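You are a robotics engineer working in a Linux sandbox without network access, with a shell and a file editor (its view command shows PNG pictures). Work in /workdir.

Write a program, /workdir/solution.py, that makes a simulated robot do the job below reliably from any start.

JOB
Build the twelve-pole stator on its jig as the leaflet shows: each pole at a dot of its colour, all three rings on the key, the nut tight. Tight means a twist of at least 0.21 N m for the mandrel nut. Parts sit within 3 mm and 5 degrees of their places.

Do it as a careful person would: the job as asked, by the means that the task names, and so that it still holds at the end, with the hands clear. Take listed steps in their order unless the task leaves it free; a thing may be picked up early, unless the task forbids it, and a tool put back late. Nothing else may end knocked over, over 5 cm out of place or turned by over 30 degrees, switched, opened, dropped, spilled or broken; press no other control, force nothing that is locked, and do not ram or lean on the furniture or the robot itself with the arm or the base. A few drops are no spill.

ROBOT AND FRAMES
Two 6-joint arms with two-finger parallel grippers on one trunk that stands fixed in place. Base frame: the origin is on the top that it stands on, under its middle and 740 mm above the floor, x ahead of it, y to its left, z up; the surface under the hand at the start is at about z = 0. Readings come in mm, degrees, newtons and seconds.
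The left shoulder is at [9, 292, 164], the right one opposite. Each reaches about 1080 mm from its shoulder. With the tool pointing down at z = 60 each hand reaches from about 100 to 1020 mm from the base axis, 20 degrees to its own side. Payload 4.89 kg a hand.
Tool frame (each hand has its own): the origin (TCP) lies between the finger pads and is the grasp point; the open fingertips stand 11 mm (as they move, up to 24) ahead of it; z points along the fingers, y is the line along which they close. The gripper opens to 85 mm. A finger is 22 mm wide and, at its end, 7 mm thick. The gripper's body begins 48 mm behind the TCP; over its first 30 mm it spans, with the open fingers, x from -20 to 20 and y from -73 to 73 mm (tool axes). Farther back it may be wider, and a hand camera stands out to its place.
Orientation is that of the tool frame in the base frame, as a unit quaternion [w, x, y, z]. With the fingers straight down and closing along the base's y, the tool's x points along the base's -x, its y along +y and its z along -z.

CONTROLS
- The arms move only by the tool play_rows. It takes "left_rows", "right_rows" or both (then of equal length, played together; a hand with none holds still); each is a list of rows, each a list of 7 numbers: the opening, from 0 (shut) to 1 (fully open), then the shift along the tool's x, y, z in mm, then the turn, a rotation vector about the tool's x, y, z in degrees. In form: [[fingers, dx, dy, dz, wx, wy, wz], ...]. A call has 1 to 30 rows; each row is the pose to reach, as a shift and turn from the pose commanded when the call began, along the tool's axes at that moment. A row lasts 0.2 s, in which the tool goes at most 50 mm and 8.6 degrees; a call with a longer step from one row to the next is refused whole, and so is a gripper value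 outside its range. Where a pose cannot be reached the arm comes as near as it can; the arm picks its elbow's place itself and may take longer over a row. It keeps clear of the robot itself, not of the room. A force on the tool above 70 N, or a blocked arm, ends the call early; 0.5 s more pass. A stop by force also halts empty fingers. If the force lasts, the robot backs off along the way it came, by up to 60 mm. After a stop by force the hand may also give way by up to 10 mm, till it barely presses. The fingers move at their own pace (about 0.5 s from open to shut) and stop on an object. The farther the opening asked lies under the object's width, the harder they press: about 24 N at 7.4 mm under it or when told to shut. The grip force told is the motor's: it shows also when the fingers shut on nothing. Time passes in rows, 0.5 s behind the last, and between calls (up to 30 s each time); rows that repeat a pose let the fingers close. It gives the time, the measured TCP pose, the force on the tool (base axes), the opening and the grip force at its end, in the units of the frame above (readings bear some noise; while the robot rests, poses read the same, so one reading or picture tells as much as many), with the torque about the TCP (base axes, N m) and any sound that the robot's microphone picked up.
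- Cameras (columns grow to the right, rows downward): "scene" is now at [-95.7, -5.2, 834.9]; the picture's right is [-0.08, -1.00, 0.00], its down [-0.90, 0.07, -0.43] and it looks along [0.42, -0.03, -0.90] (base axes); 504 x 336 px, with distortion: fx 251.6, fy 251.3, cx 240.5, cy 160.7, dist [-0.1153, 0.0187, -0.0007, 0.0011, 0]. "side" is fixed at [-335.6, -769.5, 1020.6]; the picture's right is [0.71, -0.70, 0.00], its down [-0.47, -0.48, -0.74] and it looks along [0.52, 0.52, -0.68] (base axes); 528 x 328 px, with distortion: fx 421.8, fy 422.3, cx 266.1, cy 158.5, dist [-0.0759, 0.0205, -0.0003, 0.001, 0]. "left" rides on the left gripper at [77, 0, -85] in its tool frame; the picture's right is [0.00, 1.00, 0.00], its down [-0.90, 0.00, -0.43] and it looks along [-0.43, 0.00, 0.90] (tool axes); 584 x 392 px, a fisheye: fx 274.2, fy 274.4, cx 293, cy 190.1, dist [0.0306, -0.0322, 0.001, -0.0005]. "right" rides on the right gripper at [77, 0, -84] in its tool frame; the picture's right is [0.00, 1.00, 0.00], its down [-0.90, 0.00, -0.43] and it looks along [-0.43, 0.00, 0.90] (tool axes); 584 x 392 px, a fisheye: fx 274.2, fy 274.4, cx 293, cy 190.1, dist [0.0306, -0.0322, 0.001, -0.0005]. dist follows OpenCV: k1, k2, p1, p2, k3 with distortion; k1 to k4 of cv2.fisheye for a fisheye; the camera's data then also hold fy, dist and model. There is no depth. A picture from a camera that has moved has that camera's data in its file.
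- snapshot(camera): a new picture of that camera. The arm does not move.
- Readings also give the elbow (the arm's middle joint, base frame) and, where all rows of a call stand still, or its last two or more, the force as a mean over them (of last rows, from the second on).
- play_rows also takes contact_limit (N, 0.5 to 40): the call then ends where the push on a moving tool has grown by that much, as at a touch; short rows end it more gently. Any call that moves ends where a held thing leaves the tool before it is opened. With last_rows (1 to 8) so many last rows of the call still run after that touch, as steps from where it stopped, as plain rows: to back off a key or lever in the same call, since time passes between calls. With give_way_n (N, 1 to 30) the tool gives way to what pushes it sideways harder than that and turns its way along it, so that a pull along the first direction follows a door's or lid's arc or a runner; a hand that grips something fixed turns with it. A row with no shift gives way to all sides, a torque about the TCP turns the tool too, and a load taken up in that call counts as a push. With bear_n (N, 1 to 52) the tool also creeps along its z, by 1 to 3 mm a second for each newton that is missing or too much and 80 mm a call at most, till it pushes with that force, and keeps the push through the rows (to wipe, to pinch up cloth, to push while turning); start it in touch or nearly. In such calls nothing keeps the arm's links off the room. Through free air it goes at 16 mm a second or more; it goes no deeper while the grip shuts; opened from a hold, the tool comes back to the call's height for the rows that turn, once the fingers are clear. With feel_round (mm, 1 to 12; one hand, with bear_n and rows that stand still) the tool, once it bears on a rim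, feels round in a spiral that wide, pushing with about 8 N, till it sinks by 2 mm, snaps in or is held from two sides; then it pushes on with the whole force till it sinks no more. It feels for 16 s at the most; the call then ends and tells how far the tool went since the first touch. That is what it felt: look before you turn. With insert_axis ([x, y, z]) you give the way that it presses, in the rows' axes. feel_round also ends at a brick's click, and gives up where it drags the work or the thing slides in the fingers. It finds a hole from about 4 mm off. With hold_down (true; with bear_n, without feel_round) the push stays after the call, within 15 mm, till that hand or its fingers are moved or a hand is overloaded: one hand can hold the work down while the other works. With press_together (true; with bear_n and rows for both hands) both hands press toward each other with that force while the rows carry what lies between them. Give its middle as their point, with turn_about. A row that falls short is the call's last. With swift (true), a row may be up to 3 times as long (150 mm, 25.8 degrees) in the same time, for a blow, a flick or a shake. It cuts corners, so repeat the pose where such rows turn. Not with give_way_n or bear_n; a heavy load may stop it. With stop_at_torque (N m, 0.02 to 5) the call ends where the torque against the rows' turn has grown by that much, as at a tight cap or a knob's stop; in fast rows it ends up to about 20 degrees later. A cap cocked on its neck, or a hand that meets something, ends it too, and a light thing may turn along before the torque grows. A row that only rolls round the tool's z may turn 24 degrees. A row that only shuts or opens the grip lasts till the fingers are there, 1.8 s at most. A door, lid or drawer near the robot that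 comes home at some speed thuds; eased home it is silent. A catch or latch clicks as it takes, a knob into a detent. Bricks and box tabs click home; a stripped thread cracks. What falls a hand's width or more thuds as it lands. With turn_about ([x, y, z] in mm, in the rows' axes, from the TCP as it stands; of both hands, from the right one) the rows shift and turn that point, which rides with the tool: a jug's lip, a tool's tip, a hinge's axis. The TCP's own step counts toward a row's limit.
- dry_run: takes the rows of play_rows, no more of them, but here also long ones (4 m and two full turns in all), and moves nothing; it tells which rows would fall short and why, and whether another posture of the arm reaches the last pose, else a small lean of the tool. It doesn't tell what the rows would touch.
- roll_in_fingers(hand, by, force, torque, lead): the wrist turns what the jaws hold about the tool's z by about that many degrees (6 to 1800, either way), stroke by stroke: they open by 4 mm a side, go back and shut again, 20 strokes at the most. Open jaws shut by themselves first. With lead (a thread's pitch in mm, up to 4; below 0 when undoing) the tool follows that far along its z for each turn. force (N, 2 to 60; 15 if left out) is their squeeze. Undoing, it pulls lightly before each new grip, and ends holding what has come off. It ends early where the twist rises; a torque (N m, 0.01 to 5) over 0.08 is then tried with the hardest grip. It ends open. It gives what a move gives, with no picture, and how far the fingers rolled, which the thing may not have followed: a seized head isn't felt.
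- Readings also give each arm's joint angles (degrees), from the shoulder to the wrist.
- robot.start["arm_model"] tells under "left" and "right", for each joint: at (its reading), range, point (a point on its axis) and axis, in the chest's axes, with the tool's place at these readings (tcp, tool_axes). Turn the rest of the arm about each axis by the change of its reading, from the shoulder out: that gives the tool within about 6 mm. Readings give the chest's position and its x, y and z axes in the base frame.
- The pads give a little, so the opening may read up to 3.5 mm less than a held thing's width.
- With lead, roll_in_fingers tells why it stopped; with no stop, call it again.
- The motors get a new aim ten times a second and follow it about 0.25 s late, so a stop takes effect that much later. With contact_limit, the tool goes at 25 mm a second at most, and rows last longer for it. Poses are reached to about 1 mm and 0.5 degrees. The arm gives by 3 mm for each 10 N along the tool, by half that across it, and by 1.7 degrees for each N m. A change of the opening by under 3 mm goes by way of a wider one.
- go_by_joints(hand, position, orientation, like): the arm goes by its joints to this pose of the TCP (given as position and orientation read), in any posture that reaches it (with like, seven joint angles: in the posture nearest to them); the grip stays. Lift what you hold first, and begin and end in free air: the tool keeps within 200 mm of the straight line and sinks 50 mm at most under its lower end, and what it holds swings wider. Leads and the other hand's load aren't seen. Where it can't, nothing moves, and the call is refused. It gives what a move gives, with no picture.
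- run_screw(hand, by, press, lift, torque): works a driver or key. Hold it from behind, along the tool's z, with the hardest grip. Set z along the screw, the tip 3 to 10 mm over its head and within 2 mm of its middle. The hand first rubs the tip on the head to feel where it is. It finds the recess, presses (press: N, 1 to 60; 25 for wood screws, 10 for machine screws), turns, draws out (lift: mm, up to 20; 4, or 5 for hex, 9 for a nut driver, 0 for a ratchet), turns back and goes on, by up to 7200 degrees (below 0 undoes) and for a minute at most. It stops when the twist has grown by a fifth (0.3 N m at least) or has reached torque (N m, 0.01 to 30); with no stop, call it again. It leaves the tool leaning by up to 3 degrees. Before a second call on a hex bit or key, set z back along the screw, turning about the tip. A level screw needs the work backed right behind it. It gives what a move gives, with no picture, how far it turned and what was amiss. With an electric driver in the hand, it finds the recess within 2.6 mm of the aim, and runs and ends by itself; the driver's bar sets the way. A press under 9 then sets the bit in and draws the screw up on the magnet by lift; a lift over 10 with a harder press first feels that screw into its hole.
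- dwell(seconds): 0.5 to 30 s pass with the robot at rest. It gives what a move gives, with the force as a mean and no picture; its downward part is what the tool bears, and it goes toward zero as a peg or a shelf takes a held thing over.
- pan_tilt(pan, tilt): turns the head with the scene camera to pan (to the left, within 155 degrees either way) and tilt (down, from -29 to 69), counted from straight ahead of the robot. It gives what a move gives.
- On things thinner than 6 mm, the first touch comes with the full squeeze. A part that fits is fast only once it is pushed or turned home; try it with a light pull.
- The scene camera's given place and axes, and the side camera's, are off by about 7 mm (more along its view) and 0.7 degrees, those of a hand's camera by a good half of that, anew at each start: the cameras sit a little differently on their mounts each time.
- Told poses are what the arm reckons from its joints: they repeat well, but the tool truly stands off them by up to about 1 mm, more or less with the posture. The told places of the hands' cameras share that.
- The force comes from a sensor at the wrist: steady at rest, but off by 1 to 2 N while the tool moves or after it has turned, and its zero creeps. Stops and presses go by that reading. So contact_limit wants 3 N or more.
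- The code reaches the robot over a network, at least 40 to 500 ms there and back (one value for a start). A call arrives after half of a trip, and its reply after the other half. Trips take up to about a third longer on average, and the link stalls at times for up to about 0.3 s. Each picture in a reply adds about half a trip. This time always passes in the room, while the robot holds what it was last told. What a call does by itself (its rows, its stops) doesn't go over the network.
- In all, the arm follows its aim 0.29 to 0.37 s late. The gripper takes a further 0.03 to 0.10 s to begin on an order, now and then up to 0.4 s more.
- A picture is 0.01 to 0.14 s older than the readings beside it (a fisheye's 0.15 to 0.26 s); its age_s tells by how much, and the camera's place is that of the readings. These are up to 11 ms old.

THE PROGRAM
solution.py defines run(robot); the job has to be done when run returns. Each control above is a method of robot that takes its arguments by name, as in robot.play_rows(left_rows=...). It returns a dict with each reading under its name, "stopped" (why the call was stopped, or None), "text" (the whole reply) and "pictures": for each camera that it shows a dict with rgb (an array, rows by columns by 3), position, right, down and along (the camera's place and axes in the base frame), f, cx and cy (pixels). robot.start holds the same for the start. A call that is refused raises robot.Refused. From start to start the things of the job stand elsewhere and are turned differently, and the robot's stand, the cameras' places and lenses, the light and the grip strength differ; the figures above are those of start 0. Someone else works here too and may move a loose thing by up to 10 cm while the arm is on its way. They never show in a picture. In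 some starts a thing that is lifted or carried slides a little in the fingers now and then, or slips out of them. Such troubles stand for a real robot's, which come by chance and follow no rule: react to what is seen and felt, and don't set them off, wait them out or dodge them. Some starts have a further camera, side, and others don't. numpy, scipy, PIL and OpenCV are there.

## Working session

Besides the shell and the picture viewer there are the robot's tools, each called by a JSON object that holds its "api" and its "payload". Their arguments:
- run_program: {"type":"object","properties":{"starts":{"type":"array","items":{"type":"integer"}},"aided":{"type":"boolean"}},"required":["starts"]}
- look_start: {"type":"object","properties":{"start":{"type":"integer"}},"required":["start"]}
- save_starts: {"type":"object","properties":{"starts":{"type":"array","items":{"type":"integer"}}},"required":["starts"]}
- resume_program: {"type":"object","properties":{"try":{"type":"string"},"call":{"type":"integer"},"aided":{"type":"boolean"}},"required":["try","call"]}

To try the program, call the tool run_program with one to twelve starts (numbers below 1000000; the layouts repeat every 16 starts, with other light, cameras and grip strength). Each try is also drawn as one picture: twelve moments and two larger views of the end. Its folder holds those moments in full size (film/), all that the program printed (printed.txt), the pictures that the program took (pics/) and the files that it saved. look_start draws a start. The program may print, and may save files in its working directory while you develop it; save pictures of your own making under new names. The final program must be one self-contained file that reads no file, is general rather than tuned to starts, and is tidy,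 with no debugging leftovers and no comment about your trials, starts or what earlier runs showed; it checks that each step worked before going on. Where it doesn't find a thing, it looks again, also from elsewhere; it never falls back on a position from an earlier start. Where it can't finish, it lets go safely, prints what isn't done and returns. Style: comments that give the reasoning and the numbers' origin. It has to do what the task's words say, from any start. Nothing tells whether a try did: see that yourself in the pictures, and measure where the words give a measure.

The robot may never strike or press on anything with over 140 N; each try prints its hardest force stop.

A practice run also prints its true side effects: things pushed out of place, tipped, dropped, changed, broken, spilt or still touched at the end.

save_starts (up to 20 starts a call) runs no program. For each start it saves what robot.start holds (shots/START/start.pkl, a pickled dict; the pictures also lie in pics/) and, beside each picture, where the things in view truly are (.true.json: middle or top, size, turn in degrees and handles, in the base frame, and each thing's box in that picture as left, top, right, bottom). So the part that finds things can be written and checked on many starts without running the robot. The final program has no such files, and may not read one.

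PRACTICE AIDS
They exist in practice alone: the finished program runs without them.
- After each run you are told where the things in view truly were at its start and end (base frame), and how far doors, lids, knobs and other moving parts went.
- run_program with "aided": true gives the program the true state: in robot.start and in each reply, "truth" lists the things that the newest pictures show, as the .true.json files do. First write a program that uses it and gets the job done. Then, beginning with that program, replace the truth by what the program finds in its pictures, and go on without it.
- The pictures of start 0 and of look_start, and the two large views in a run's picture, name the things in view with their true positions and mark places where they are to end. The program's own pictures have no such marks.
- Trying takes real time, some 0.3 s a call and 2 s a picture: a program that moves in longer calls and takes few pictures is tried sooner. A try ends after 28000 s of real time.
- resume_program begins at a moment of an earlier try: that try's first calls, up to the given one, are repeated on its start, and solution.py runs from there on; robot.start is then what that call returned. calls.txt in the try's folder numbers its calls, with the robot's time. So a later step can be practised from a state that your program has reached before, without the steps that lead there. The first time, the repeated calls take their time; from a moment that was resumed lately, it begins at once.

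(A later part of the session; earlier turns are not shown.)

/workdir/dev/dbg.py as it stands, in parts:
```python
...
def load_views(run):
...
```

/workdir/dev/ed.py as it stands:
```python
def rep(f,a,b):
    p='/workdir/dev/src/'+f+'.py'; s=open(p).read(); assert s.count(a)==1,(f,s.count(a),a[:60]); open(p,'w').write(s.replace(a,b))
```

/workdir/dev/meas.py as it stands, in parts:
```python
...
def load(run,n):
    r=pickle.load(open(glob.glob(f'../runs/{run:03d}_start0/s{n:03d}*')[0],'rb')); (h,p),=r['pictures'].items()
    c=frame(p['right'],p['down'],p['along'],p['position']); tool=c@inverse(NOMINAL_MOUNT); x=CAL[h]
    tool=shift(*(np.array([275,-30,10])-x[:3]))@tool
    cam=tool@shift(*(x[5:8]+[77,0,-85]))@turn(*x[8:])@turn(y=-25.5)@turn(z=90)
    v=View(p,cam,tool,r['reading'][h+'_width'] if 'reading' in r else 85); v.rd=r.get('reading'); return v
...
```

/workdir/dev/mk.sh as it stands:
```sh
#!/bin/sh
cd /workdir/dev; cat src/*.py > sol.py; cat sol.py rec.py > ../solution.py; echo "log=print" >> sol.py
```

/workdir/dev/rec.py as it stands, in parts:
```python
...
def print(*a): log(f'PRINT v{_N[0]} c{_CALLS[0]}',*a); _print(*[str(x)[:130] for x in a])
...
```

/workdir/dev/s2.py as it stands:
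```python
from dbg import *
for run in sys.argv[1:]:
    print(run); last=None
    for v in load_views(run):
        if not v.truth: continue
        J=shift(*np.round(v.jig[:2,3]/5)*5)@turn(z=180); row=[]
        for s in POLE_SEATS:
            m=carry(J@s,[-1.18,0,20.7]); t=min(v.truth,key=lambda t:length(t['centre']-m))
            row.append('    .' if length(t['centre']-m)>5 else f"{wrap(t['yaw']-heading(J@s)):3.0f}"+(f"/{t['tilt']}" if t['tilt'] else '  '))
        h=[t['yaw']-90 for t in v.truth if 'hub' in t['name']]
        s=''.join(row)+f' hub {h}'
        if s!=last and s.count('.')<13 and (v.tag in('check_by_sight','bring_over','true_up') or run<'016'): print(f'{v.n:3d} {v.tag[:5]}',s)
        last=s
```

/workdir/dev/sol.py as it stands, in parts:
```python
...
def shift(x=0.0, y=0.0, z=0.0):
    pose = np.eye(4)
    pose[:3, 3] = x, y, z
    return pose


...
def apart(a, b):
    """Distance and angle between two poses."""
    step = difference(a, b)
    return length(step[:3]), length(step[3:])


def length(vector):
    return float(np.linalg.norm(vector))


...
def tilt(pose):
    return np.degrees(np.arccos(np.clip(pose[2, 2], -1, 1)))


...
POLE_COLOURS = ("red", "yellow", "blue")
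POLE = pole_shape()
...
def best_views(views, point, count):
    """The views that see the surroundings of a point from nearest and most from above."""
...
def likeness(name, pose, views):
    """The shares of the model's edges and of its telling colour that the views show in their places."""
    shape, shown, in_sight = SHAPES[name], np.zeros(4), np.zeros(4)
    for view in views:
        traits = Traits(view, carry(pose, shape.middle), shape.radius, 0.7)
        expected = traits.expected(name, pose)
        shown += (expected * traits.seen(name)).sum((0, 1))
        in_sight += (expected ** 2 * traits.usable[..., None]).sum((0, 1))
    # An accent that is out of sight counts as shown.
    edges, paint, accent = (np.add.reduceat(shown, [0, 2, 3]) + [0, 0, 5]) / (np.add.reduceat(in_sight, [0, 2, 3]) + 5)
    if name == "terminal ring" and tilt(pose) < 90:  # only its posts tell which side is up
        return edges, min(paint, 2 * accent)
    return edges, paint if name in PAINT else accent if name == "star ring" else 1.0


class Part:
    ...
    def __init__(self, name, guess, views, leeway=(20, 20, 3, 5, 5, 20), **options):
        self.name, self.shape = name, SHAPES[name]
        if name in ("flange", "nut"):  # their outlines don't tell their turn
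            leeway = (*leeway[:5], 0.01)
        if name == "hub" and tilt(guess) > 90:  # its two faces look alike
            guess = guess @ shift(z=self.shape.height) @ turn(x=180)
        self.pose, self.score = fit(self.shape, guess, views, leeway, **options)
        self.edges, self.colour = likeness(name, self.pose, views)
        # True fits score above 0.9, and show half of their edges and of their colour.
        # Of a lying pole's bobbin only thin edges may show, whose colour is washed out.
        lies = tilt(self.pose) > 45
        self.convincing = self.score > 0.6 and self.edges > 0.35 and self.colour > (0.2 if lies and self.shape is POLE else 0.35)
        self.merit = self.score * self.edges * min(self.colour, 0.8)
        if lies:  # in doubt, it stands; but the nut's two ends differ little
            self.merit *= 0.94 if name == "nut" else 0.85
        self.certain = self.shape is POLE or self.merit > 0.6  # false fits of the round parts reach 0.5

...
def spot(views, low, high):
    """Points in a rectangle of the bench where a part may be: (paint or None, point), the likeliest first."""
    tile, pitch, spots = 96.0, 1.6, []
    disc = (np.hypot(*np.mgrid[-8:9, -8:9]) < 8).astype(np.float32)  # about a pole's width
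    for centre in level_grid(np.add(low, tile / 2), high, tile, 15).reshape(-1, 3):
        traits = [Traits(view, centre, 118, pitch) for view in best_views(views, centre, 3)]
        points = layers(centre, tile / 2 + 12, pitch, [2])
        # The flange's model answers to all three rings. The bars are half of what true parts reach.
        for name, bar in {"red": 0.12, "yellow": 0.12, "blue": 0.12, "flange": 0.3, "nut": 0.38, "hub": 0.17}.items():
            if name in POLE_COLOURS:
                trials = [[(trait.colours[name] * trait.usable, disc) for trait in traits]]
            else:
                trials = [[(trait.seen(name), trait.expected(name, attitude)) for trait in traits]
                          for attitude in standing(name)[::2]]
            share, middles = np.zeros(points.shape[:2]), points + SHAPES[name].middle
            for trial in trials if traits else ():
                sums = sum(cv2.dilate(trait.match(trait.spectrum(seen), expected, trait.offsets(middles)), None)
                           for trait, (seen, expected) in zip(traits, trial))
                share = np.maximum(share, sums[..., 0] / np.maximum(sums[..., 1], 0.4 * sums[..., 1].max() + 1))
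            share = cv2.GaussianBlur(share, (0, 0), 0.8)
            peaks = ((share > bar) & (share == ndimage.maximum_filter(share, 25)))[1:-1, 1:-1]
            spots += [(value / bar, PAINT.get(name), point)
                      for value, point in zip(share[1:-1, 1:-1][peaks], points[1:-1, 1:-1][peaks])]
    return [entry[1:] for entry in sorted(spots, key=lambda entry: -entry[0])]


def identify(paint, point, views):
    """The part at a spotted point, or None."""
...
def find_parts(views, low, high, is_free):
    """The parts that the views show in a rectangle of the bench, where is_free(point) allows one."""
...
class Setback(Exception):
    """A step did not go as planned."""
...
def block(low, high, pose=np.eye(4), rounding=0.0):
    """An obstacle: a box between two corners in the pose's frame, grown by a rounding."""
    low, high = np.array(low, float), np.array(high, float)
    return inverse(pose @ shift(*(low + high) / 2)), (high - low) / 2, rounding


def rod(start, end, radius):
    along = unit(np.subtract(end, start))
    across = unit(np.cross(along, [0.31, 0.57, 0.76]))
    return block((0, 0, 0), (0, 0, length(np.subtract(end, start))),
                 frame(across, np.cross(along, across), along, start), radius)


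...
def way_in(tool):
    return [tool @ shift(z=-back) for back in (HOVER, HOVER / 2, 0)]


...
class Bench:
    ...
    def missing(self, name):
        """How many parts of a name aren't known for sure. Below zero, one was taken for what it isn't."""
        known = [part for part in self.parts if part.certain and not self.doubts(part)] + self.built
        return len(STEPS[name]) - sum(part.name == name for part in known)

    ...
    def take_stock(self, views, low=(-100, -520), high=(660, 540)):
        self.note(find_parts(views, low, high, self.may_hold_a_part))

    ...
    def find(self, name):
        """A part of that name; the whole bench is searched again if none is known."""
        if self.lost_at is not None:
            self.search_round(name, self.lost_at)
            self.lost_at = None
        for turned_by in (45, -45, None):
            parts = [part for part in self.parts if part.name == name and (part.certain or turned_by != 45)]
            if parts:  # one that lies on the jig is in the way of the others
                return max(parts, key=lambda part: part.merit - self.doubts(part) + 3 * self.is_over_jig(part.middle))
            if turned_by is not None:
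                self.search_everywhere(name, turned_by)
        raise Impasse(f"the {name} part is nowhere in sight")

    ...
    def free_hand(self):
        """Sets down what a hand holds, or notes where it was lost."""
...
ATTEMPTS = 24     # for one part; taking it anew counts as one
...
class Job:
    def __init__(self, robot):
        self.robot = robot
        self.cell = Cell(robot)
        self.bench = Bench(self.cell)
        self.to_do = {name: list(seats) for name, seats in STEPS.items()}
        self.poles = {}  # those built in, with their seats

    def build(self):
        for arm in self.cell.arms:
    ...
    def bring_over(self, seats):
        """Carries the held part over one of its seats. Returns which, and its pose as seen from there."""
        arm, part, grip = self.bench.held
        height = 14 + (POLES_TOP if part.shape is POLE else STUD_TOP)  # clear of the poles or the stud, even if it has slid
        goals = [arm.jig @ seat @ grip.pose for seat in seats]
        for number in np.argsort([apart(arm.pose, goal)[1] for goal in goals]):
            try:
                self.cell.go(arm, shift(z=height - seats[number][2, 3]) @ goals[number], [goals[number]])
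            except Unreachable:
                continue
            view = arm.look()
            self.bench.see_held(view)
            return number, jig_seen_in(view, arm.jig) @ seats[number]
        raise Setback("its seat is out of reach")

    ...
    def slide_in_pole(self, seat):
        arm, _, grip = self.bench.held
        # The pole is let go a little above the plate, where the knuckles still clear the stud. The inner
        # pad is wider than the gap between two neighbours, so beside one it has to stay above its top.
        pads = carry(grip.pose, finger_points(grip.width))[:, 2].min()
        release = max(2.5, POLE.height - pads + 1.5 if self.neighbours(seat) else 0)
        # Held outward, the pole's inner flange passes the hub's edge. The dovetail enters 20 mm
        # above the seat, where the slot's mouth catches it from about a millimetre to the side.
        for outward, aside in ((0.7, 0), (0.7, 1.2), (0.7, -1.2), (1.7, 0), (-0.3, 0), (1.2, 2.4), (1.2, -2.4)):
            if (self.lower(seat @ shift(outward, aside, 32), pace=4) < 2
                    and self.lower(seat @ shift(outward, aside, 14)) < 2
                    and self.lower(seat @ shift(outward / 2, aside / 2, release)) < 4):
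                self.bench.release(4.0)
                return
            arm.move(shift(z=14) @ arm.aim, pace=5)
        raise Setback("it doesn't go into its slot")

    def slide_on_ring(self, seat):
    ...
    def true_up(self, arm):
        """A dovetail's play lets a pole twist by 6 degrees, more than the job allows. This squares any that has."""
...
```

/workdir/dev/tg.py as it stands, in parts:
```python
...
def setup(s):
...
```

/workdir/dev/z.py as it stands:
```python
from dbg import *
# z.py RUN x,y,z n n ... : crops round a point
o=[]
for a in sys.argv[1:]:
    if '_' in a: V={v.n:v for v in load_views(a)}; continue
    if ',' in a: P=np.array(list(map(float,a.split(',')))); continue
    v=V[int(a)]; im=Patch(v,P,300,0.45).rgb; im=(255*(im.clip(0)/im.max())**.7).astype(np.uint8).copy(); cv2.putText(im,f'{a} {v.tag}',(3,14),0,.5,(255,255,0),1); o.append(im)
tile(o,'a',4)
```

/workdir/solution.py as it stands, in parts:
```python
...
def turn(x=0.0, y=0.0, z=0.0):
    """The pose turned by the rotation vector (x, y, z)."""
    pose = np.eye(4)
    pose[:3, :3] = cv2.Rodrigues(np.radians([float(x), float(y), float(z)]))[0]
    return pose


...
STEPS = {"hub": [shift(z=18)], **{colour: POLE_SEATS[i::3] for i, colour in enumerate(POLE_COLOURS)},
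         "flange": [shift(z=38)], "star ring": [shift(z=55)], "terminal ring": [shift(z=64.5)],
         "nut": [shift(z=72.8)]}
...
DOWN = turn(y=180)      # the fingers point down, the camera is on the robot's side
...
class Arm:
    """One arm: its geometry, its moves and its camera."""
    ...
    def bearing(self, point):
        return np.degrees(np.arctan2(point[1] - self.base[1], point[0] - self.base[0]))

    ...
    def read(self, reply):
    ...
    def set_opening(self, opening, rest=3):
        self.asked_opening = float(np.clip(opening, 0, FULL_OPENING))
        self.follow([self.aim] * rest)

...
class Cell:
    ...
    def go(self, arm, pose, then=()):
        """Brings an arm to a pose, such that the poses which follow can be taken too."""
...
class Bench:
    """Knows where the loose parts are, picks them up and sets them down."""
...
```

View /workdir/pics/a.png

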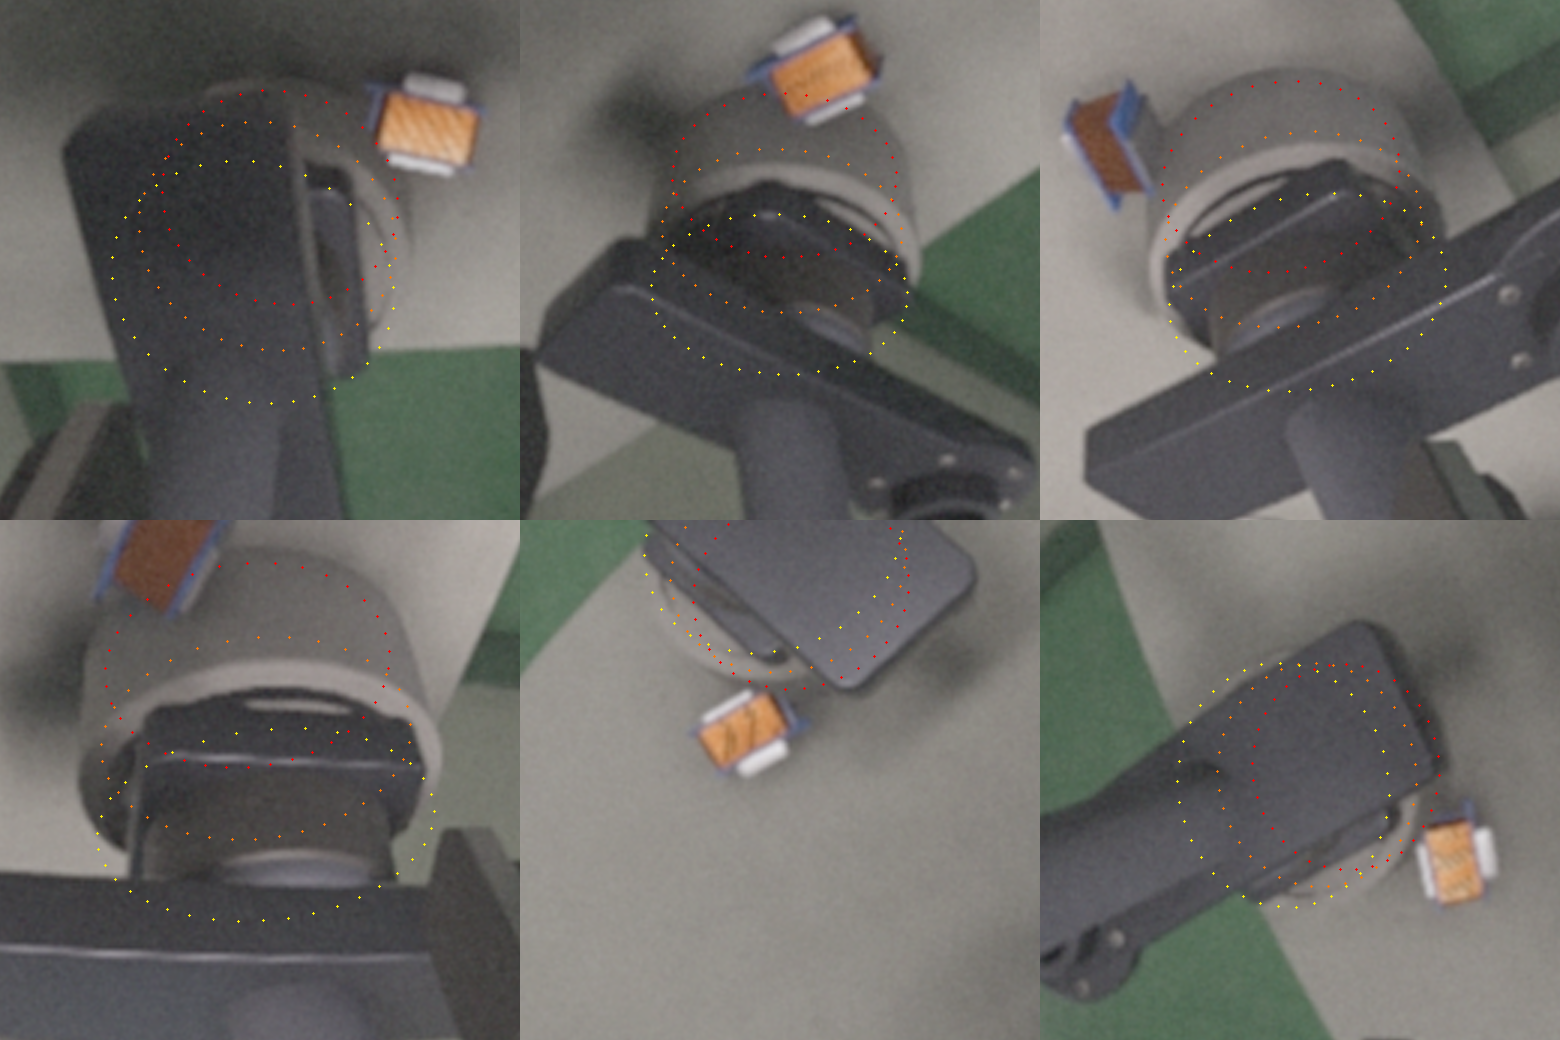

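```bash
cd /workdir/dev
cat > /tmp/e5.py <<'EOF'
import sys,re; sys.path.insert(0,'/workdir/dev')
from ed import rep
rep('f_arm','''block((-20, -20, -50), (20, 20, 60), rounding=25), block''','''rod((0, 0, -50), (0, 0, 48), 49), block''')
rep('h_grips','''(0, -15, 15, -30, 30, -45), range(0, 360, 15)''','''(0, -15, 15, -30, 30, -45, -55), range(0, 360, 15)''')
rep('h_grips','''way_in(shift(z=-4) @ tool)]), obstacles) > 2:''','''way_in(shift(z=-4) @ tool)]), obstacles) > 0:''')
EOF
python3 /tmp/e5.py; sh mk.sh; OMP_NUM_THREADS=1 python3 u7.py | head -18; grep -n "rounding" src/*.py
```

```text
027_start41 [ 31.32 -51.97   8.27] 88.4462500050953 [0.3  0.95 0.03] 0.20427595915617766
[] 0
[ 15.   -25.98]
18 1.811030387878418
0 right 3 [[ 32. -48.  24.]
 [ 38. -69.  24.]] 0 -75
8 left 2 [[ 24. -47.  40.]
 [ 35. -58.  24.]] 45 -45
15 left 5 [[ 26. -50.  42.]
 [ 35. -58.  24.]] 55 -45
16 left 4 [[ 24. -52.  42.]
 [ 35. -58.  24.]] 55 -30
16 right 4 [[ 24. -52.  42.]
 [ 35. -58.  24.]] 55 -30
17 left 4 [[ 23. -55.  42.]
 [ 35. -58.  24.]] 55 -15
0.787635326385498
027_start47 [283.63  83.03  23.42] 90.42180225954681 [-0.24  0.97 -0.01] 0.8671181913365981
src/c_view.py:100:        for to_box, half, rounding in self.screens:
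src/c_view.py:101:            if entry(sights[::len(sights) // 300 + 1], to_box, half + rounding + 6).min() < np.inf:  # most are far off
src/c_view.py:102:                depth = np.minimum(depth, entry(sights, to_box, half + 0.8 * rounding))
src/c_view.py:110:    """The surroundings of one point in a view, as a small pinhole picture."""
src/c_view.py:117:        # The odd roll keeps upright edges off the pixel grid, so that rounding averages out.
src/e_parts.py:67:    """The views that see the surroundings of a point from nearest and most from above."""
src/f_arm.py:15:def block(low, high, pose=np.eye(4), rounding=0.0):
src/f_arm.py:16:    """An obstacle: a box between two corners in the pose's frame, grown by a rounding."""
src/f_arm.py:18:    return inverse(pose @ shift(*(low + high) / 2)), (high - low) / 2, rounding
src/f_arm.py:30:    poses, halves, roundings = map(np.array, zip(*obstacles))
src/f_arm.py:32:    return np.linalg.norm(np.maximum(beyond, 0), axis=2) + np.minimum(beyond.max(2), 0) - roundings[:, None] - balls[:, 3]
```

```bash
cd /workdir/dev; cat > /tmp/e6.py <<'EOF'
import sys,re; sys.path.insert(0,'/workdir/dev')
from ed import rep
rep('e_parts','''        return edges, min(paint, 2 * accent)
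''','''        return edges, min(paint, 2 * accent)
    if shape is POLE and tilt(pose) > 45:  # on its side, it shows little but its coil
        return edges, max(paint, 0.33 * accent)
''')
rep('e_parts','''        # True fits score above 0.9, and show half of their edges and of their colour.
        # Of a lying pole's bobbin only thin edges may show, whose colour is washed out.
        lies = tilt(self.pose) > 45
        self.convincing = self.score > 0.6 and self.edges > 0.35 and self.colour > (0.2 if lies and self.shape is POLE else 0.35)
''','''        lies = tilt(self.pose) > 45
        self.washed_out = lies and self.shape is POLE and 0.2 < self.colour <= 0.35
        # True fits score above 0.9, and show half of their edges and of their colour.
        self.convincing = self.score > 0.6 and self.edges > 0.35 and (self.colour > 0.35 or self.washed_out)
''')
rep('e_parts','''                trials = [[(trait.colours[name] * trait.usable, disc) for trait in traits]]
''','''                trials = [[((trait.colours[name] + trait.colours["copper"] / 4) * trait.usable, disc) for trait in traits]]
''')
rep('i_bench','''        for turned_by in (45, -45, None):
            parts = [''','''        for turned_by in (45, -45, None):
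            for part in self.parts:  # a pole of doubtful colour may be the missing one; it will show once it stands
                if part.washed_out and name in POLE_COLOURS and self.missing(name) > 0:
                    part.name = name
            parts = [''')
# 6
rep('j_job','''        self.poles = {}  # those built in, with their seats
''','''        self.poles = {}  # those built in, with their seats
        self.jams = []   # seats that a pole didn't go into
''')
rep('j_job','''        for number in np.argsort([apart(arm.pose, goal)[1] for goal in goals]):
''','''        jams = [sum(apart(jam, arm.jig @ seat)[0] < 10 for jam in self.jams) for seat in seats]
        for number in np.lexsort(([apart(arm.pose, goal)[1] for goal in goals], jams)):
''')
rep('j_job','''        raise Setback("it doesn't go into its slot")
''','''        self.jams.append(seat)
        raise Setback("it doesn't go into its slot")
''')
EOF
python3 /tmp/e6.py; sh mk.sh; grep -n -A14 "DROPPED at" ../runs/027_start47/log.txt | tail -5; grep -n -B22 -m1 "go into its slot" ../runs/027_start47/log.txt | cut -c1-170; grep twists ../runs/027_start47/log.txt | tail -3; python3 s2.py 027_start47 | tail -8
```

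```text
225-stock 5 blue 215,-279 t3 m0.3; star 409,-136 t1 m1.6; flan 449,21 t1 m0.7; nut 285,-421 t3 m1.2; term 414,-243 t2 m1.1
226-comb v160 [('blue', array([284.,  83.,  23.]), 90, 0.64, 'true blue pole [284.0, 83.0, 25.0] y13.0 t90')]
227-INSPECT v162 c1090 cpu287 right blue [283.93  83.33  23.4 ] 10 90 true blue pole [284.0, 83.0, 25.0] y13.0 t90
228-INSPECT v164 c1104 cpu293 left blue [284.29  83.02  23.57] 7 90 true blue pole [284.0, 83.0, 25.0] y13.0 t90
229-PRINT v164 c1104 blue: no grip on it is in reach
234-PRINT v173 c1147 blue: no grip on it is in reach
235-stock 6 blue 283,83 t91 m0.4; blue 215,-279 t3 m0.3; star 409,-136 t1 m1.6; flan 449,21 t1 m0.7; nut 285,-421 t3 m1.2; term 414,-243 t2 m1.1
236-comb v178 [('blue', array([283.,  83.,  25.]), 91, 0.35, 'true blue pole [284.0, 83.0, 25.0] y13.0 t90')]
237-INSPECT v180 c1182 cpu350 left blue [ 215.34 -278.78   23.98] 162 0 true blue pole [216.0, -279.0, 25.0] y162.0 t0
238-  lift [ 0.2 -0.1 -1.3]
239-  grasp c1193 [ 0.    0.26 57.27] slant 0 0 20.7 31.6 True
240-  held 0.1 [-1.4  0.1  2.1] 1.1 [1.25 0.63] TRUE v181 [ 0.1 -0.4 -0.5] yaw 0 t0
241-  dots 3 [0.04 0.1 ]
242-  lower False 42.5 [ 0.3   0.21 -0.17  0.14 -0.21  0.07] [ 0.05  0.03 -0.9 ] 20.7
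243-  lower True 24.5 [-0.16 -0.01 14.03  0.14 -0.21  0.07] [ 0.1 -1.   0.9] 20.7
244-  lower False 42.5 [-0.4   0.07 -0.17  0.14 -0.21  0.07] [ 0.13  0.6  -0.04] 20.7
245-  lower True 24.5 [-0.1  -0.27  9.13  0.14 -0.21  0.07] [-0.2 -0.3  0.2] 20.7
246-  lower False 42.5 [ 0.05  0.42  0.13  0.14 -0.21  0.07] [-0.23  0.06 -0.21] 20.7
247-  lower True 24.5 [-0.22  0.24  9.43  0.14 -0.21  0.07] [-0.3  0.   0. ] 20.7
248-  lower False 42.5 [-0.25  0.44 -0.17  0.14 -0.21  0.07] [ 0.17 -0.16 -0.35] 20.7
249-  lower True 24.5 [-0.51  0.27  9.33  0.14 -0.21  0.07] [-0.9 -0.3  0.2] 20.7
250-  lower False 42.5 [-0.06  0.26 -0.07  0.14 -0.21  0.07] [ 0.11 -0.19 -0.67] 20.7
251-  lower True 24.5 [-0.21  0.43  9.13  0.14 -0.21  0.07] [-0.5 -0.2  0.3] 20.7
252-  lower False 42.5 [ 0.2  -0.21  0.53  0.14 -0.21  0.07] [-0.06 -0.31  0.  ] 20.7
253-  lower True 24.5 [-0.15 -0.53  9.13  0.03 -0.23  0.07] [0.2 0.1 0.4] 20.7
254-  lower False 42.5 [ 0.78  0.08 -0.27  0.14 -0.21  0.07] [-0.4  -0.09 -0.17] 20.7
255-  lower True 24.5 [-0.26  0.11  9.23  0.14 -0.21  0.07] [0.4 0.1 0.7] 20.7
256:PRINT v182 c1223 blue: it doesn't go into its slot
  twists 128 [1.0, 1.0, -1.5, -0.5, 0.5, -1.5, 0.5, 0.5, -4.5] [' 1 t0', ' 1 t0', ' -1 t0', ' 0 t0', ' 1 t0', ' -2 t0', ' 1 t0', ' 0 t0', ' -5 t0']
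  twists 129 [2.0, 1.5, -1.5, 0.0, -0.5, -2.0, 0.5, 0.5, -0.5] 
  twists 136 [0.5, 1.0, 0.0, -1.5, 0.5, -1.5, 0.5, 1.5, 0.5, 0.5] 
 85 check   1      .    .  0      .    . -1      .    .  1      .    . hub [0.0]
 96 check   1      .    .  0      .    . -1      .    .  1    0      . hub [0.0]
103 check   1    0      .  0      .    . -1      .    .  1    0      . hub [0.0]
111 check   1   -1      .  0    0      . -1      .    .  1    0      . hub [0.0]
118 check   1   -1      .  0    0      . -1    0      .  1    0      . hub [0.0]
125 check   1   -2   -5    0    1      . -1    0      .  1    1      . hub [0.0]
129 true_   1   -2    0    0    1      . -1    0      .  1    1      . hub [0.0]
134 check   1   -2    0    0    1      . -1    0      .  1    0   -0   hub [0.0]
```

```bash
cd /workdir/dev; cat > u8.py <<'EOF'
from tg import *
V={v.n:v for v in load_views('027_start41')}; j=setup(9); b=j.bench; b.parts=[]
print([(n,V[n].tag) for n in range(166,192)])
t=time.time(); c=np.array([60,-60.]); b.take_stock([V[166],V[167]],c-140,c+140); print(time.time()-t)
b.parts=[]; t=time.time(); b.take_stock([V[n] for n in range(171,191) if V[n].tag=='survey']); print(time.time()-t)
b.parts=[]; t=time.time(); b.take_stock([V[n] for n in range(0,23) if V[n].tag in('survey','cal')]); print(time.time()-t)
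EOF
OMP_NUM_THREADS=1 python3 u8.py
```

```text
[(166, 'search_round'), (167, 'search_round'), (168, 'search_round'), (169, 'search_round'), (170, 'search_round'), (171, 'survey'), (172, 'survey'), (173, 'survey'), (174, 'survey'), (175, 'survey'), (176, 'survey'), (177, 'survey'), (178, 'survey'), (179, 'survey'), (180, 'survey'), (181, 'survey'), (182, 'survey'), (183, 'survey'), (184, 'survey'), (185, 'survey'), (186, 'survey'), (187, 'survey'), (188, 'survey'), (189, 'survey'), (190, 'survey'), (191, 'inspect')]
4.413339138031006
25.003173351287842
35.892361879348755
```

```bash
cd /workdir/dev; cat > /tmp/e7.py <<'EOF'
import sys,re; sys.path.insert(0,'/workdir/dev')
from ed import rep
rep('j_job','''        self.jams = []   # seats that a pole didn't go into
''','')
rep('j_job','''        jams = [sum(apart(jam, arm.jig @ seat)[0] < 10 for jam in self.jams) for seat in seats]
        for number in np.lexsort(([apart(arm.pose, goal)[1] for goal in goals], jams)):
''','''        for number in np.argsort([apart(arm.pose, goal)[1] for goal in goals]):
''')
rep('j_job','''        self.jams.append(seat)
''','')
rep('j_job','''        for _ in range(ATTEMPTS):
            try:
                self.bench.free_hand()
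''','''        for attempt in range(ATTEMPTS):
            try:
                self.bench.free_hand()
                if attempt % 5 == 4 and self.poles and name != "nut":  # one that was knocked askew may be in the way
                    self.true_up(self.cell.arms[0])
''')
EOF
python3 /tmp/e7.py; sh mk.sh; sed -i 's/; print(time.time()-t)/; print(round(time.time()-t),[f"{p.name[:4]} {p.middle[0]:.0f},{p.middle[1]:.0f} t{tilt(p.pose):.0f} m{p.merit:.1f} c{p.colour:.2f}" for p in b.parts])/; /^print(\[(n/d' u8.py;  OMP_NUM_THREADS=1 python3 u8.py; cat > u9.py <<'EOF'
from dbg import *
for run,n,t,vs in pickle.load(open('lying.pkl','rb')):
    c=np.array(t['centre']); t0=time.time()
    ps=[p for p in find_parts(vs,c[:2]-48,c[:2]+48,lambda p:length((p-c)[:2])<30)]
    print(run,n,t['name'],c,round(time.time()-t0),[f"{p.name[:4]} {length(p.middle-c):.0f} t{tilt(p.pose):.0f} m{p.merit:.1f} c{p.colour:.2f}" for p in ps])
EOF
OMP_NUM_THREADS=1 python3 u9.py
```

```text
4 ['red 32,-52 t82 m0.2 c0.31']
18 ['flan 160,220 t1 m1.7 c1.00', 'red 32,-53 t111 m0.3 c0.26', 'star 450,-109 t2 m1.5 c0.98', 'term 477,-249 t1 m1.3 c0.92', 'nut 428,-369 t5 m1.2 c1.00']
40 ['yell 415,127 t1 m0.9 c0.95', 'red 125,316 t2 m0.7 c0.87', 'yell 371,339 t1 m0.7 c0.93', 'red 350,110 t1 m0.9 c1.04', 'red 289,-254 t1 m0.9 c0.93', 'yell 400,186 t2 m0.8 c0.92', 'yell 123,-255 t1 m0.4 c0.75', 'blue 270,-325 t1 m0.4 c0.62', 'red 180,-168 t6 m0.9 c0.78', 'blue 306,-203 t0 m0.9 c0.93', 'blue 310,179 t1 m0.6 c0.85', 'blue 67,-284 t2 m0.4 c0.43', 'flan 159,220 t1 m1.4 c1.00', 'star 450,-109 t1 m1.6 c0.96', 'nut 428,-370 t4 m1.3 c1.00', 'term 477,-249 t2 m1.4 c0.93', 'hub 393,2 t1 m0.7 c1.00']
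017_start8 86 yellow pole [230. -57.  15.] 6 ['yell 1 t91 m0.6 c0.57']
018_start10 36 red pole [396. 145.  15.] 3 ['red 4 t90 m0.7 c0.99']
018_start13 69 yellow pole [265.  46.  15.] 2 ['yell 7 t105 m1.0 c1.00']
018_start14 77 yellow pole [277. -53.  56.] 2 ['yell 2 t72 m0.3 c0.96']
018_start14 95 blue pole [285.  10.  53.] 5 ['blue 2 t112 m0.6 c0.81']
018_start15 40 red pole [173. 135.  15.] 1 ['red 3 t92 m0.8 c0.85']
018_start15 127 blue pole [ 201. -104.   15.] 2 ['blue 4 t96 m0.6 c0.73']
018_start5 187 blue pole [303.  63.  16.] 2 ['blue 2 t102 m0.7 c0.90']
018_start5 187 red pole [421. -62.   9.] 3 ['red 1 t91 m0.8 c0.94']
024_start19 48 red pole [168. 116.   9.] 3 ['red 2 t92 m0.8 c0.75']
024_start19 103 blue pole [311. 158.  13.] 4 ['blue 2 t89 m0.7 c0.72']
024_start21 59 yellow pole [246.  82.  18.] 4 ['yell 3 t91 m0.9 c0.99']
024_start21 83 yellow pole [268. 125.  13.] 1 ['yell 10 t23 m0.1 c0.36']
025_start16 37 red pole [109. -93.   9.] 3 ['red 7 t91 m1.1 c0.82']
025_start16 37 yellow pole [283.  92.  21.] 0 ['yell 2 t13 m0.4 c0.94']
025_start16 55 red pole [117. 253.  15.] 3 ['red 2 t93 m0.8 c0.96']
025_start16 109 yellow pole [ 400. -153.   18.] 4 ['yell 4 t75 m0.8 c0.89']
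025_start16 141 blue pole [321. 131.  21.] 3 ['blue 1 t91 m0.9 c0.92']
025_start21 58 red pole [190. -96.  15.] 3 ['red 3 t91 m0.6 c0.49']
025_start21 73 red pole [ 271. -155.   14.] 0 ['red 12 t11 m0.2 c0.48']
025_start21 105 yellow pole [373. 144.  21.] 0 ['yell 2 t1 m0.5 c0.63']
025_start21 185 blue pole [ 269. -349.   21.] 4 ['blue 2 t80 m0.9 c0.90']
025_start23 30 red pole [111. -74.  15.] 3 ['red 2 t90 m1.2 c0.87']
025_start23 89 yellow pole [306. 436.  15.] 1 ['yell 7 t91 m0.4 c0.74']
025_start23 106 yellow pole [403. 484.  15.] 3 ['yell 2 t91 m0.8 c0.88']
025_start23 136 blue pole [172.  19.  15.] 4 ['blue 2 t89 m0.6 c0.56']
025_start23 141 blue pole [207.  81.   9.] 3 ['blue 2 t88 m0.9 c0.70']
025_start34 43 red pole [ 89. -21.  15.] 0 ['red 14 t16 m0.2 c0.55']
025_start34 69 red pole [ 276. -141.    9.] 3 ['red 3 t91 m0.7 c0.76']
025_start34 69 blue pole [337. -81.  15.] 4 ['blue 4 t89 m0.7 c0.90']
025_start34 149 blue pole [ 184. -152.   19.] 4 ['blue 2 t73 m0.9 c0.75']
025_start38 149 blue pole [74. 40.  9.] 4 ['red 25 t164 m0.2 c0.31']
```

```bash
cd /workdir/dev; cat > /tmp/t.py <<'EOF'
import sys; sys.path.insert(0,'/workdir/dev')
from dbg import *
run,n,t,vs=pickle.load(open('lying.pkl','rb'))[-1]
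c=np.array(t['centre'])
for p,pt in spot(vs,c[:2]-48,c[:2]+48):
    print(p,pt)
    if p:
        q=identify(p,pt,vs); print('   ',q and (q.middle,tilt(q.pose),q.score,q.edges,q.colour), len(best_views(vs,pt,5)))
EOF
OMP_NUM_THREADS=1 python3 /tmp/t.py; python3 z.py 025_start38 74,40,9 149 150
```

```text
red [74.8 37.6  2. ]
    (array([ 80.87,  42.25, -15.35]), np.float64(163.80498306574748), 1.314789056777954, np.float64(0.5335693329827744), np.float64(0.3115245460103448)) 2
blue [65.2 39.2  2. ]
    (array([72.62, 40.51,  5.04]), np.float64(76.67297353358161), 1.1961849927902222, np.float64(0.44889264004853097), np.float64(0.3041317588404605)) 2
yellow [81.2 39.2  2. ]
    (array([ 76.65,  41.13, -12.62]), np.float64(146.5806251924089), 1.2617437839508057, np.float64(0.4998985662701008), np.float64(0.2899021530324621)) 2
```

View /workdir/pics/a.png

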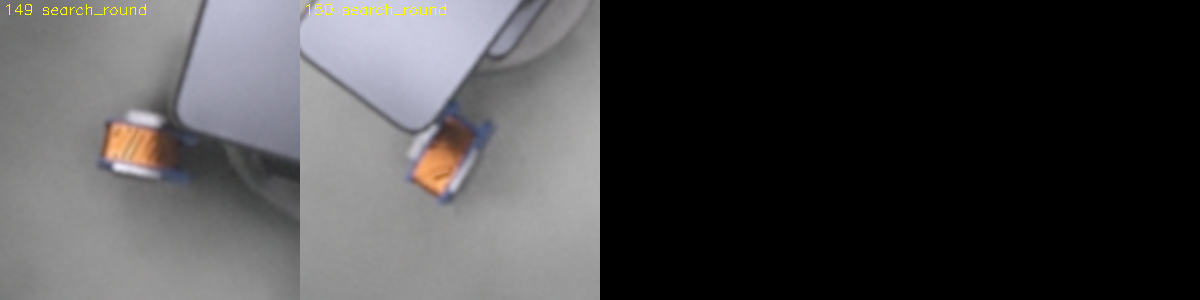

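```bash
cd /workdir/dev; cat > drag.py <<'EOF'

# ---- dev only: pretend there is no grip
_DENY={'hub':1,'red':3,'star ring':1,'nut':1,'terminal ring':1,'flange':1}; _ON=[False]; _NUT=[0]
STEPS['red']=STEPS['red'][:2]; STEPS['yellow']=STEPS['yellow'][:0]; STEPS['blue']=STEPS['blue'][:0]
_ms=Bench.missing
Bench.missing=lambda s,n:_ms(s,n)+(4-len(STEPS[n]) if n in POLE_COLOURS else 0)
_pl=Bench.plans
def _pl2(self,part,*a,**k): return iter(()) if _ON[0] else _pl(self,part,*a,**k)
Bench.plans=_pl2
_pu=Bench.pick_up
def _pu2(self,part,seats):
    _ON[0]=_DENY.get(part.name,0)>0; _DENY[part.name]=_DENY.get(part.name,0)-1
    if part.name=='red' and _DENY['red']==1:
        _ON[0]=False; _pu(self,part,seats); arm,p,g=self.held
        for x in (60,75,90):
            try: self.cell.go(arm,shift(x,-70*np.sign(arm.base[1]),70)@turn(z=arm.bearing([x,0])+180*0)@DOWN@turn(y=-35)); break
            except Unreachable: pass
        arm.set_opening(35); arm.set_opening(0); self.parts=[q for q in self.parts if q.name!='red']; raise Setback('DROPPED')
    return _pu(self,part,seats)
Bench.pick_up=_pu2
_ro=Arm.roll
def _ro2(self,by,*a,**k):
    r=_ro(self,by,*a,**k)
    if _NUT: _NUT.clear(); raise Setback('ROLL INTERRUPTED')
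    return r
Arm.roll=_ro2
EOF
sh mk.sh; cat drag.py >> ../solution.py; python3 -c "import ast;ast.parse(open('/workdir/solution.py').read())"
```

```text
(no output)
```

{"api": "run_program", "payload": {"starts": [3,7], "aided": true}}

```text
start 3: the program ran to its end; ended at 1497 s after 972 calls; force stops 0; side effects: none; picture: runs/028_start3/film.png
truly, at the start (base frame, mm): slotted hub middle [385.0, -37.0, 10.0], turned 43.0 degrees; red pole middle [307.0, -265.0, 25.0], turned 180.0 degrees; yellow pole middle [316.0, 296.0, 25.0], turned 105.0 degrees; blue pole middle [256.0, 211.0, 25.0], turned -157.0 degrees; red pole middle [157.0, -153.0, 21.0], turned 38.0 degrees; yellow pole middle [338.0, 153.0, 25.0], turned 175.0 degrees; blue pole middle [107.0, -249.0, 21.0], turned -154.0 degrees; red pole middle [132.0, 110.0, 21.0], turned 97.0 degrees; yellow pole middle [344.0, 215.0, 25.0], turned 175.0 degrees; blue pole middle [342.0, -439.0, 21.0], turned -156.0 degrees; red pole middle [155.0, 211.0, 21.0], turned -144.0 degrees; yellow pole middle [75.0, -181.0, 21.0], turned 148.0 degrees; blue pole middle [281.0, -181.0, 25.0], turned 2.0 degrees; locking flange middle [458.0, 257.0, 9.0], turned 71.0 degrees; star ring middle [434.0, -195.0, 5.0], turned 61.0 degrees; terminal ring middle [414.0, -299.0, 9.0], turned 107.0 degrees
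truly, at the end (base frame, mm): slotted hub middle [275.0, -30.0, 28.0], turned 91.0 degrees; red pole middle [301.0, -320.0, 13.0], turned 172.0 degrees; yellow pole middle [316.0, 296.0, 25.0], turned 105.0 degrees; blue pole middle [256.0, 211.0, 25.0], turned -157.0 degrees; red pole middle [157.0, -153.0, 21.0], turned 38.0 degrees; yellow pole middle [338.0, 153.0, 25.0], turned 175.0 degrees; blue pole middle [107.0, -249.0, 21.0], turned -154.0 degrees; red pole middle [132.0, 110.0, 21.0], turned 97.0 degrees; yellow pole middle [344.0, 215.0, 25.0], turned 175.0 degrees; blue pole middle [342.0, -439.0, 21.0], turned -156.0 degrees; red pole middle [155.0, 211.0, 21.0], turned -144.0 degrees; yellow pole middle [75.0, -181.0, 21.0], turned 148.0 degrees; blue pole middle [281.0, -180.0, 25.0], turned 2.0 degrees; locking flange middle [458.0, 257.0, 9.0], turned 71.0 degrees; star ring middle [434.0, -195.0, 5.0], turned 61.0 degrees; terminal ring middle [414.0, -299.0, 9.0], turned 107.0 degrees
hub: no grip on it is in reach
red: no grip on it is in reach
red: DROPPED
red: no grip on it is in reach
red: a finger met something
Stopped: the red part could not be built in.
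Not built in: 2 x red pole, 1 x flange, 1 x star ring, 1 x terminal ring, 1 x nut

start 7: the program ran to its end; ended at 1730 s after 892 calls; force stops 0; side effects: none; picture: runs/028_start7/film.png
truly, at the start (base frame, mm): slotted hub middle [481.0, 298.0, 10.0], turned 85.0 degrees; red pole middle [329.0, -288.0, 25.0], turned -72.0 degrees; yellow pole middle [371.0, 363.0, 21.0], turned 121.0 degrees; blue pole middle [55.0, 175.0, 21.0], turned -149.0 degrees; red pole middle [268.0, -201.0, 25.0], turned 164.0 degrees; yellow pole middle [324.0, 120.0, 25.0], turned -115.0 degrees; blue pole middle [235.0, -321.0, 25.0], turned 164.0 degrees; red pole middle [135.0, 83.0, 21.0], turned 99.0 degrees; yellow pole middle [311.0, 216.0, 25.0], turned 46.0 degrees; blue pole middle [315.0, -355.0, 25.0], turned 135.0 degrees; red pole middle [245.0, 375.0, 21.0], turned 37.0 degrees; yellow pole middle [255.0, -243.0, 25.0], turned -123.0 degrees; blue pole middle [361.0, -204.0, 25.0], turned -158.0 degrees; locking flange middle [406.0, -16.0, 9.0], turned -78.0 degrees; star ring middle [462.0, -131.0, 5.0], turned 41.0 degrees; terminal ring middle [458.0, -249.0, 9.0], turned -68.0 degrees
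truly, at the end (base frame, mm): slotted hub middle [275.0, -30.0, 28.0], turned 90.0 degrees; red pole middle [329.0, -288.0, 25.0], turned -72.0 degrees; yellow pole middle [371.0, 363.0, 21.0], turned 121.0 degrees; blue pole middle [55.0, 175.0, 21.0], turned -149.0 degrees; red pole middle [276.0, -183.0, 18.0], turned 165.0 degrees; yellow pole middle [324.0, 120.0, 25.0], turned -115.0 degrees; blue pole middle [235.0, -321.0, 25.0], turned 164.0 degrees; red pole middle [285.0, -68.0, 31.0], turned -74.0 degrees; yellow pole middle [311.0, 216.0, 25.0], turned 46.0 degrees; blue pole middle [315.0, -355.0, 25.0], turned 135.0 degrees; red pole middle [237.0, -40.0, 31.0], turned -166.0 degrees; yellow pole middle [255.0, -243.0, 25.0], turned -123.0 degrees; blue pole middle [361.0, -204.0, 25.0], turned -158.0 degrees; locking flange middle [275.0, -30.0, 47.0], turned 91.0 degrees; star ring middle [275.0, -30.0, 59.0], turned 91.0 degrees; terminal ring middle [275.0, -30.0, 73.0], turned 90.0 degrees
hub: no grip on it is in reach
red: stopped in row 11 (left hand): the held thing left the tool
red: DROPPED
red: no grip on it is in reach
flange: no grip on it is in reach
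star ring: stopped in row 10 (right hand): the held thing left the tool
terminal ring: no grip on it is in reach
nut: no grip on it is in reach
nut: ROLL INTERRUPTED
The stator is built and its nut is tight.
```

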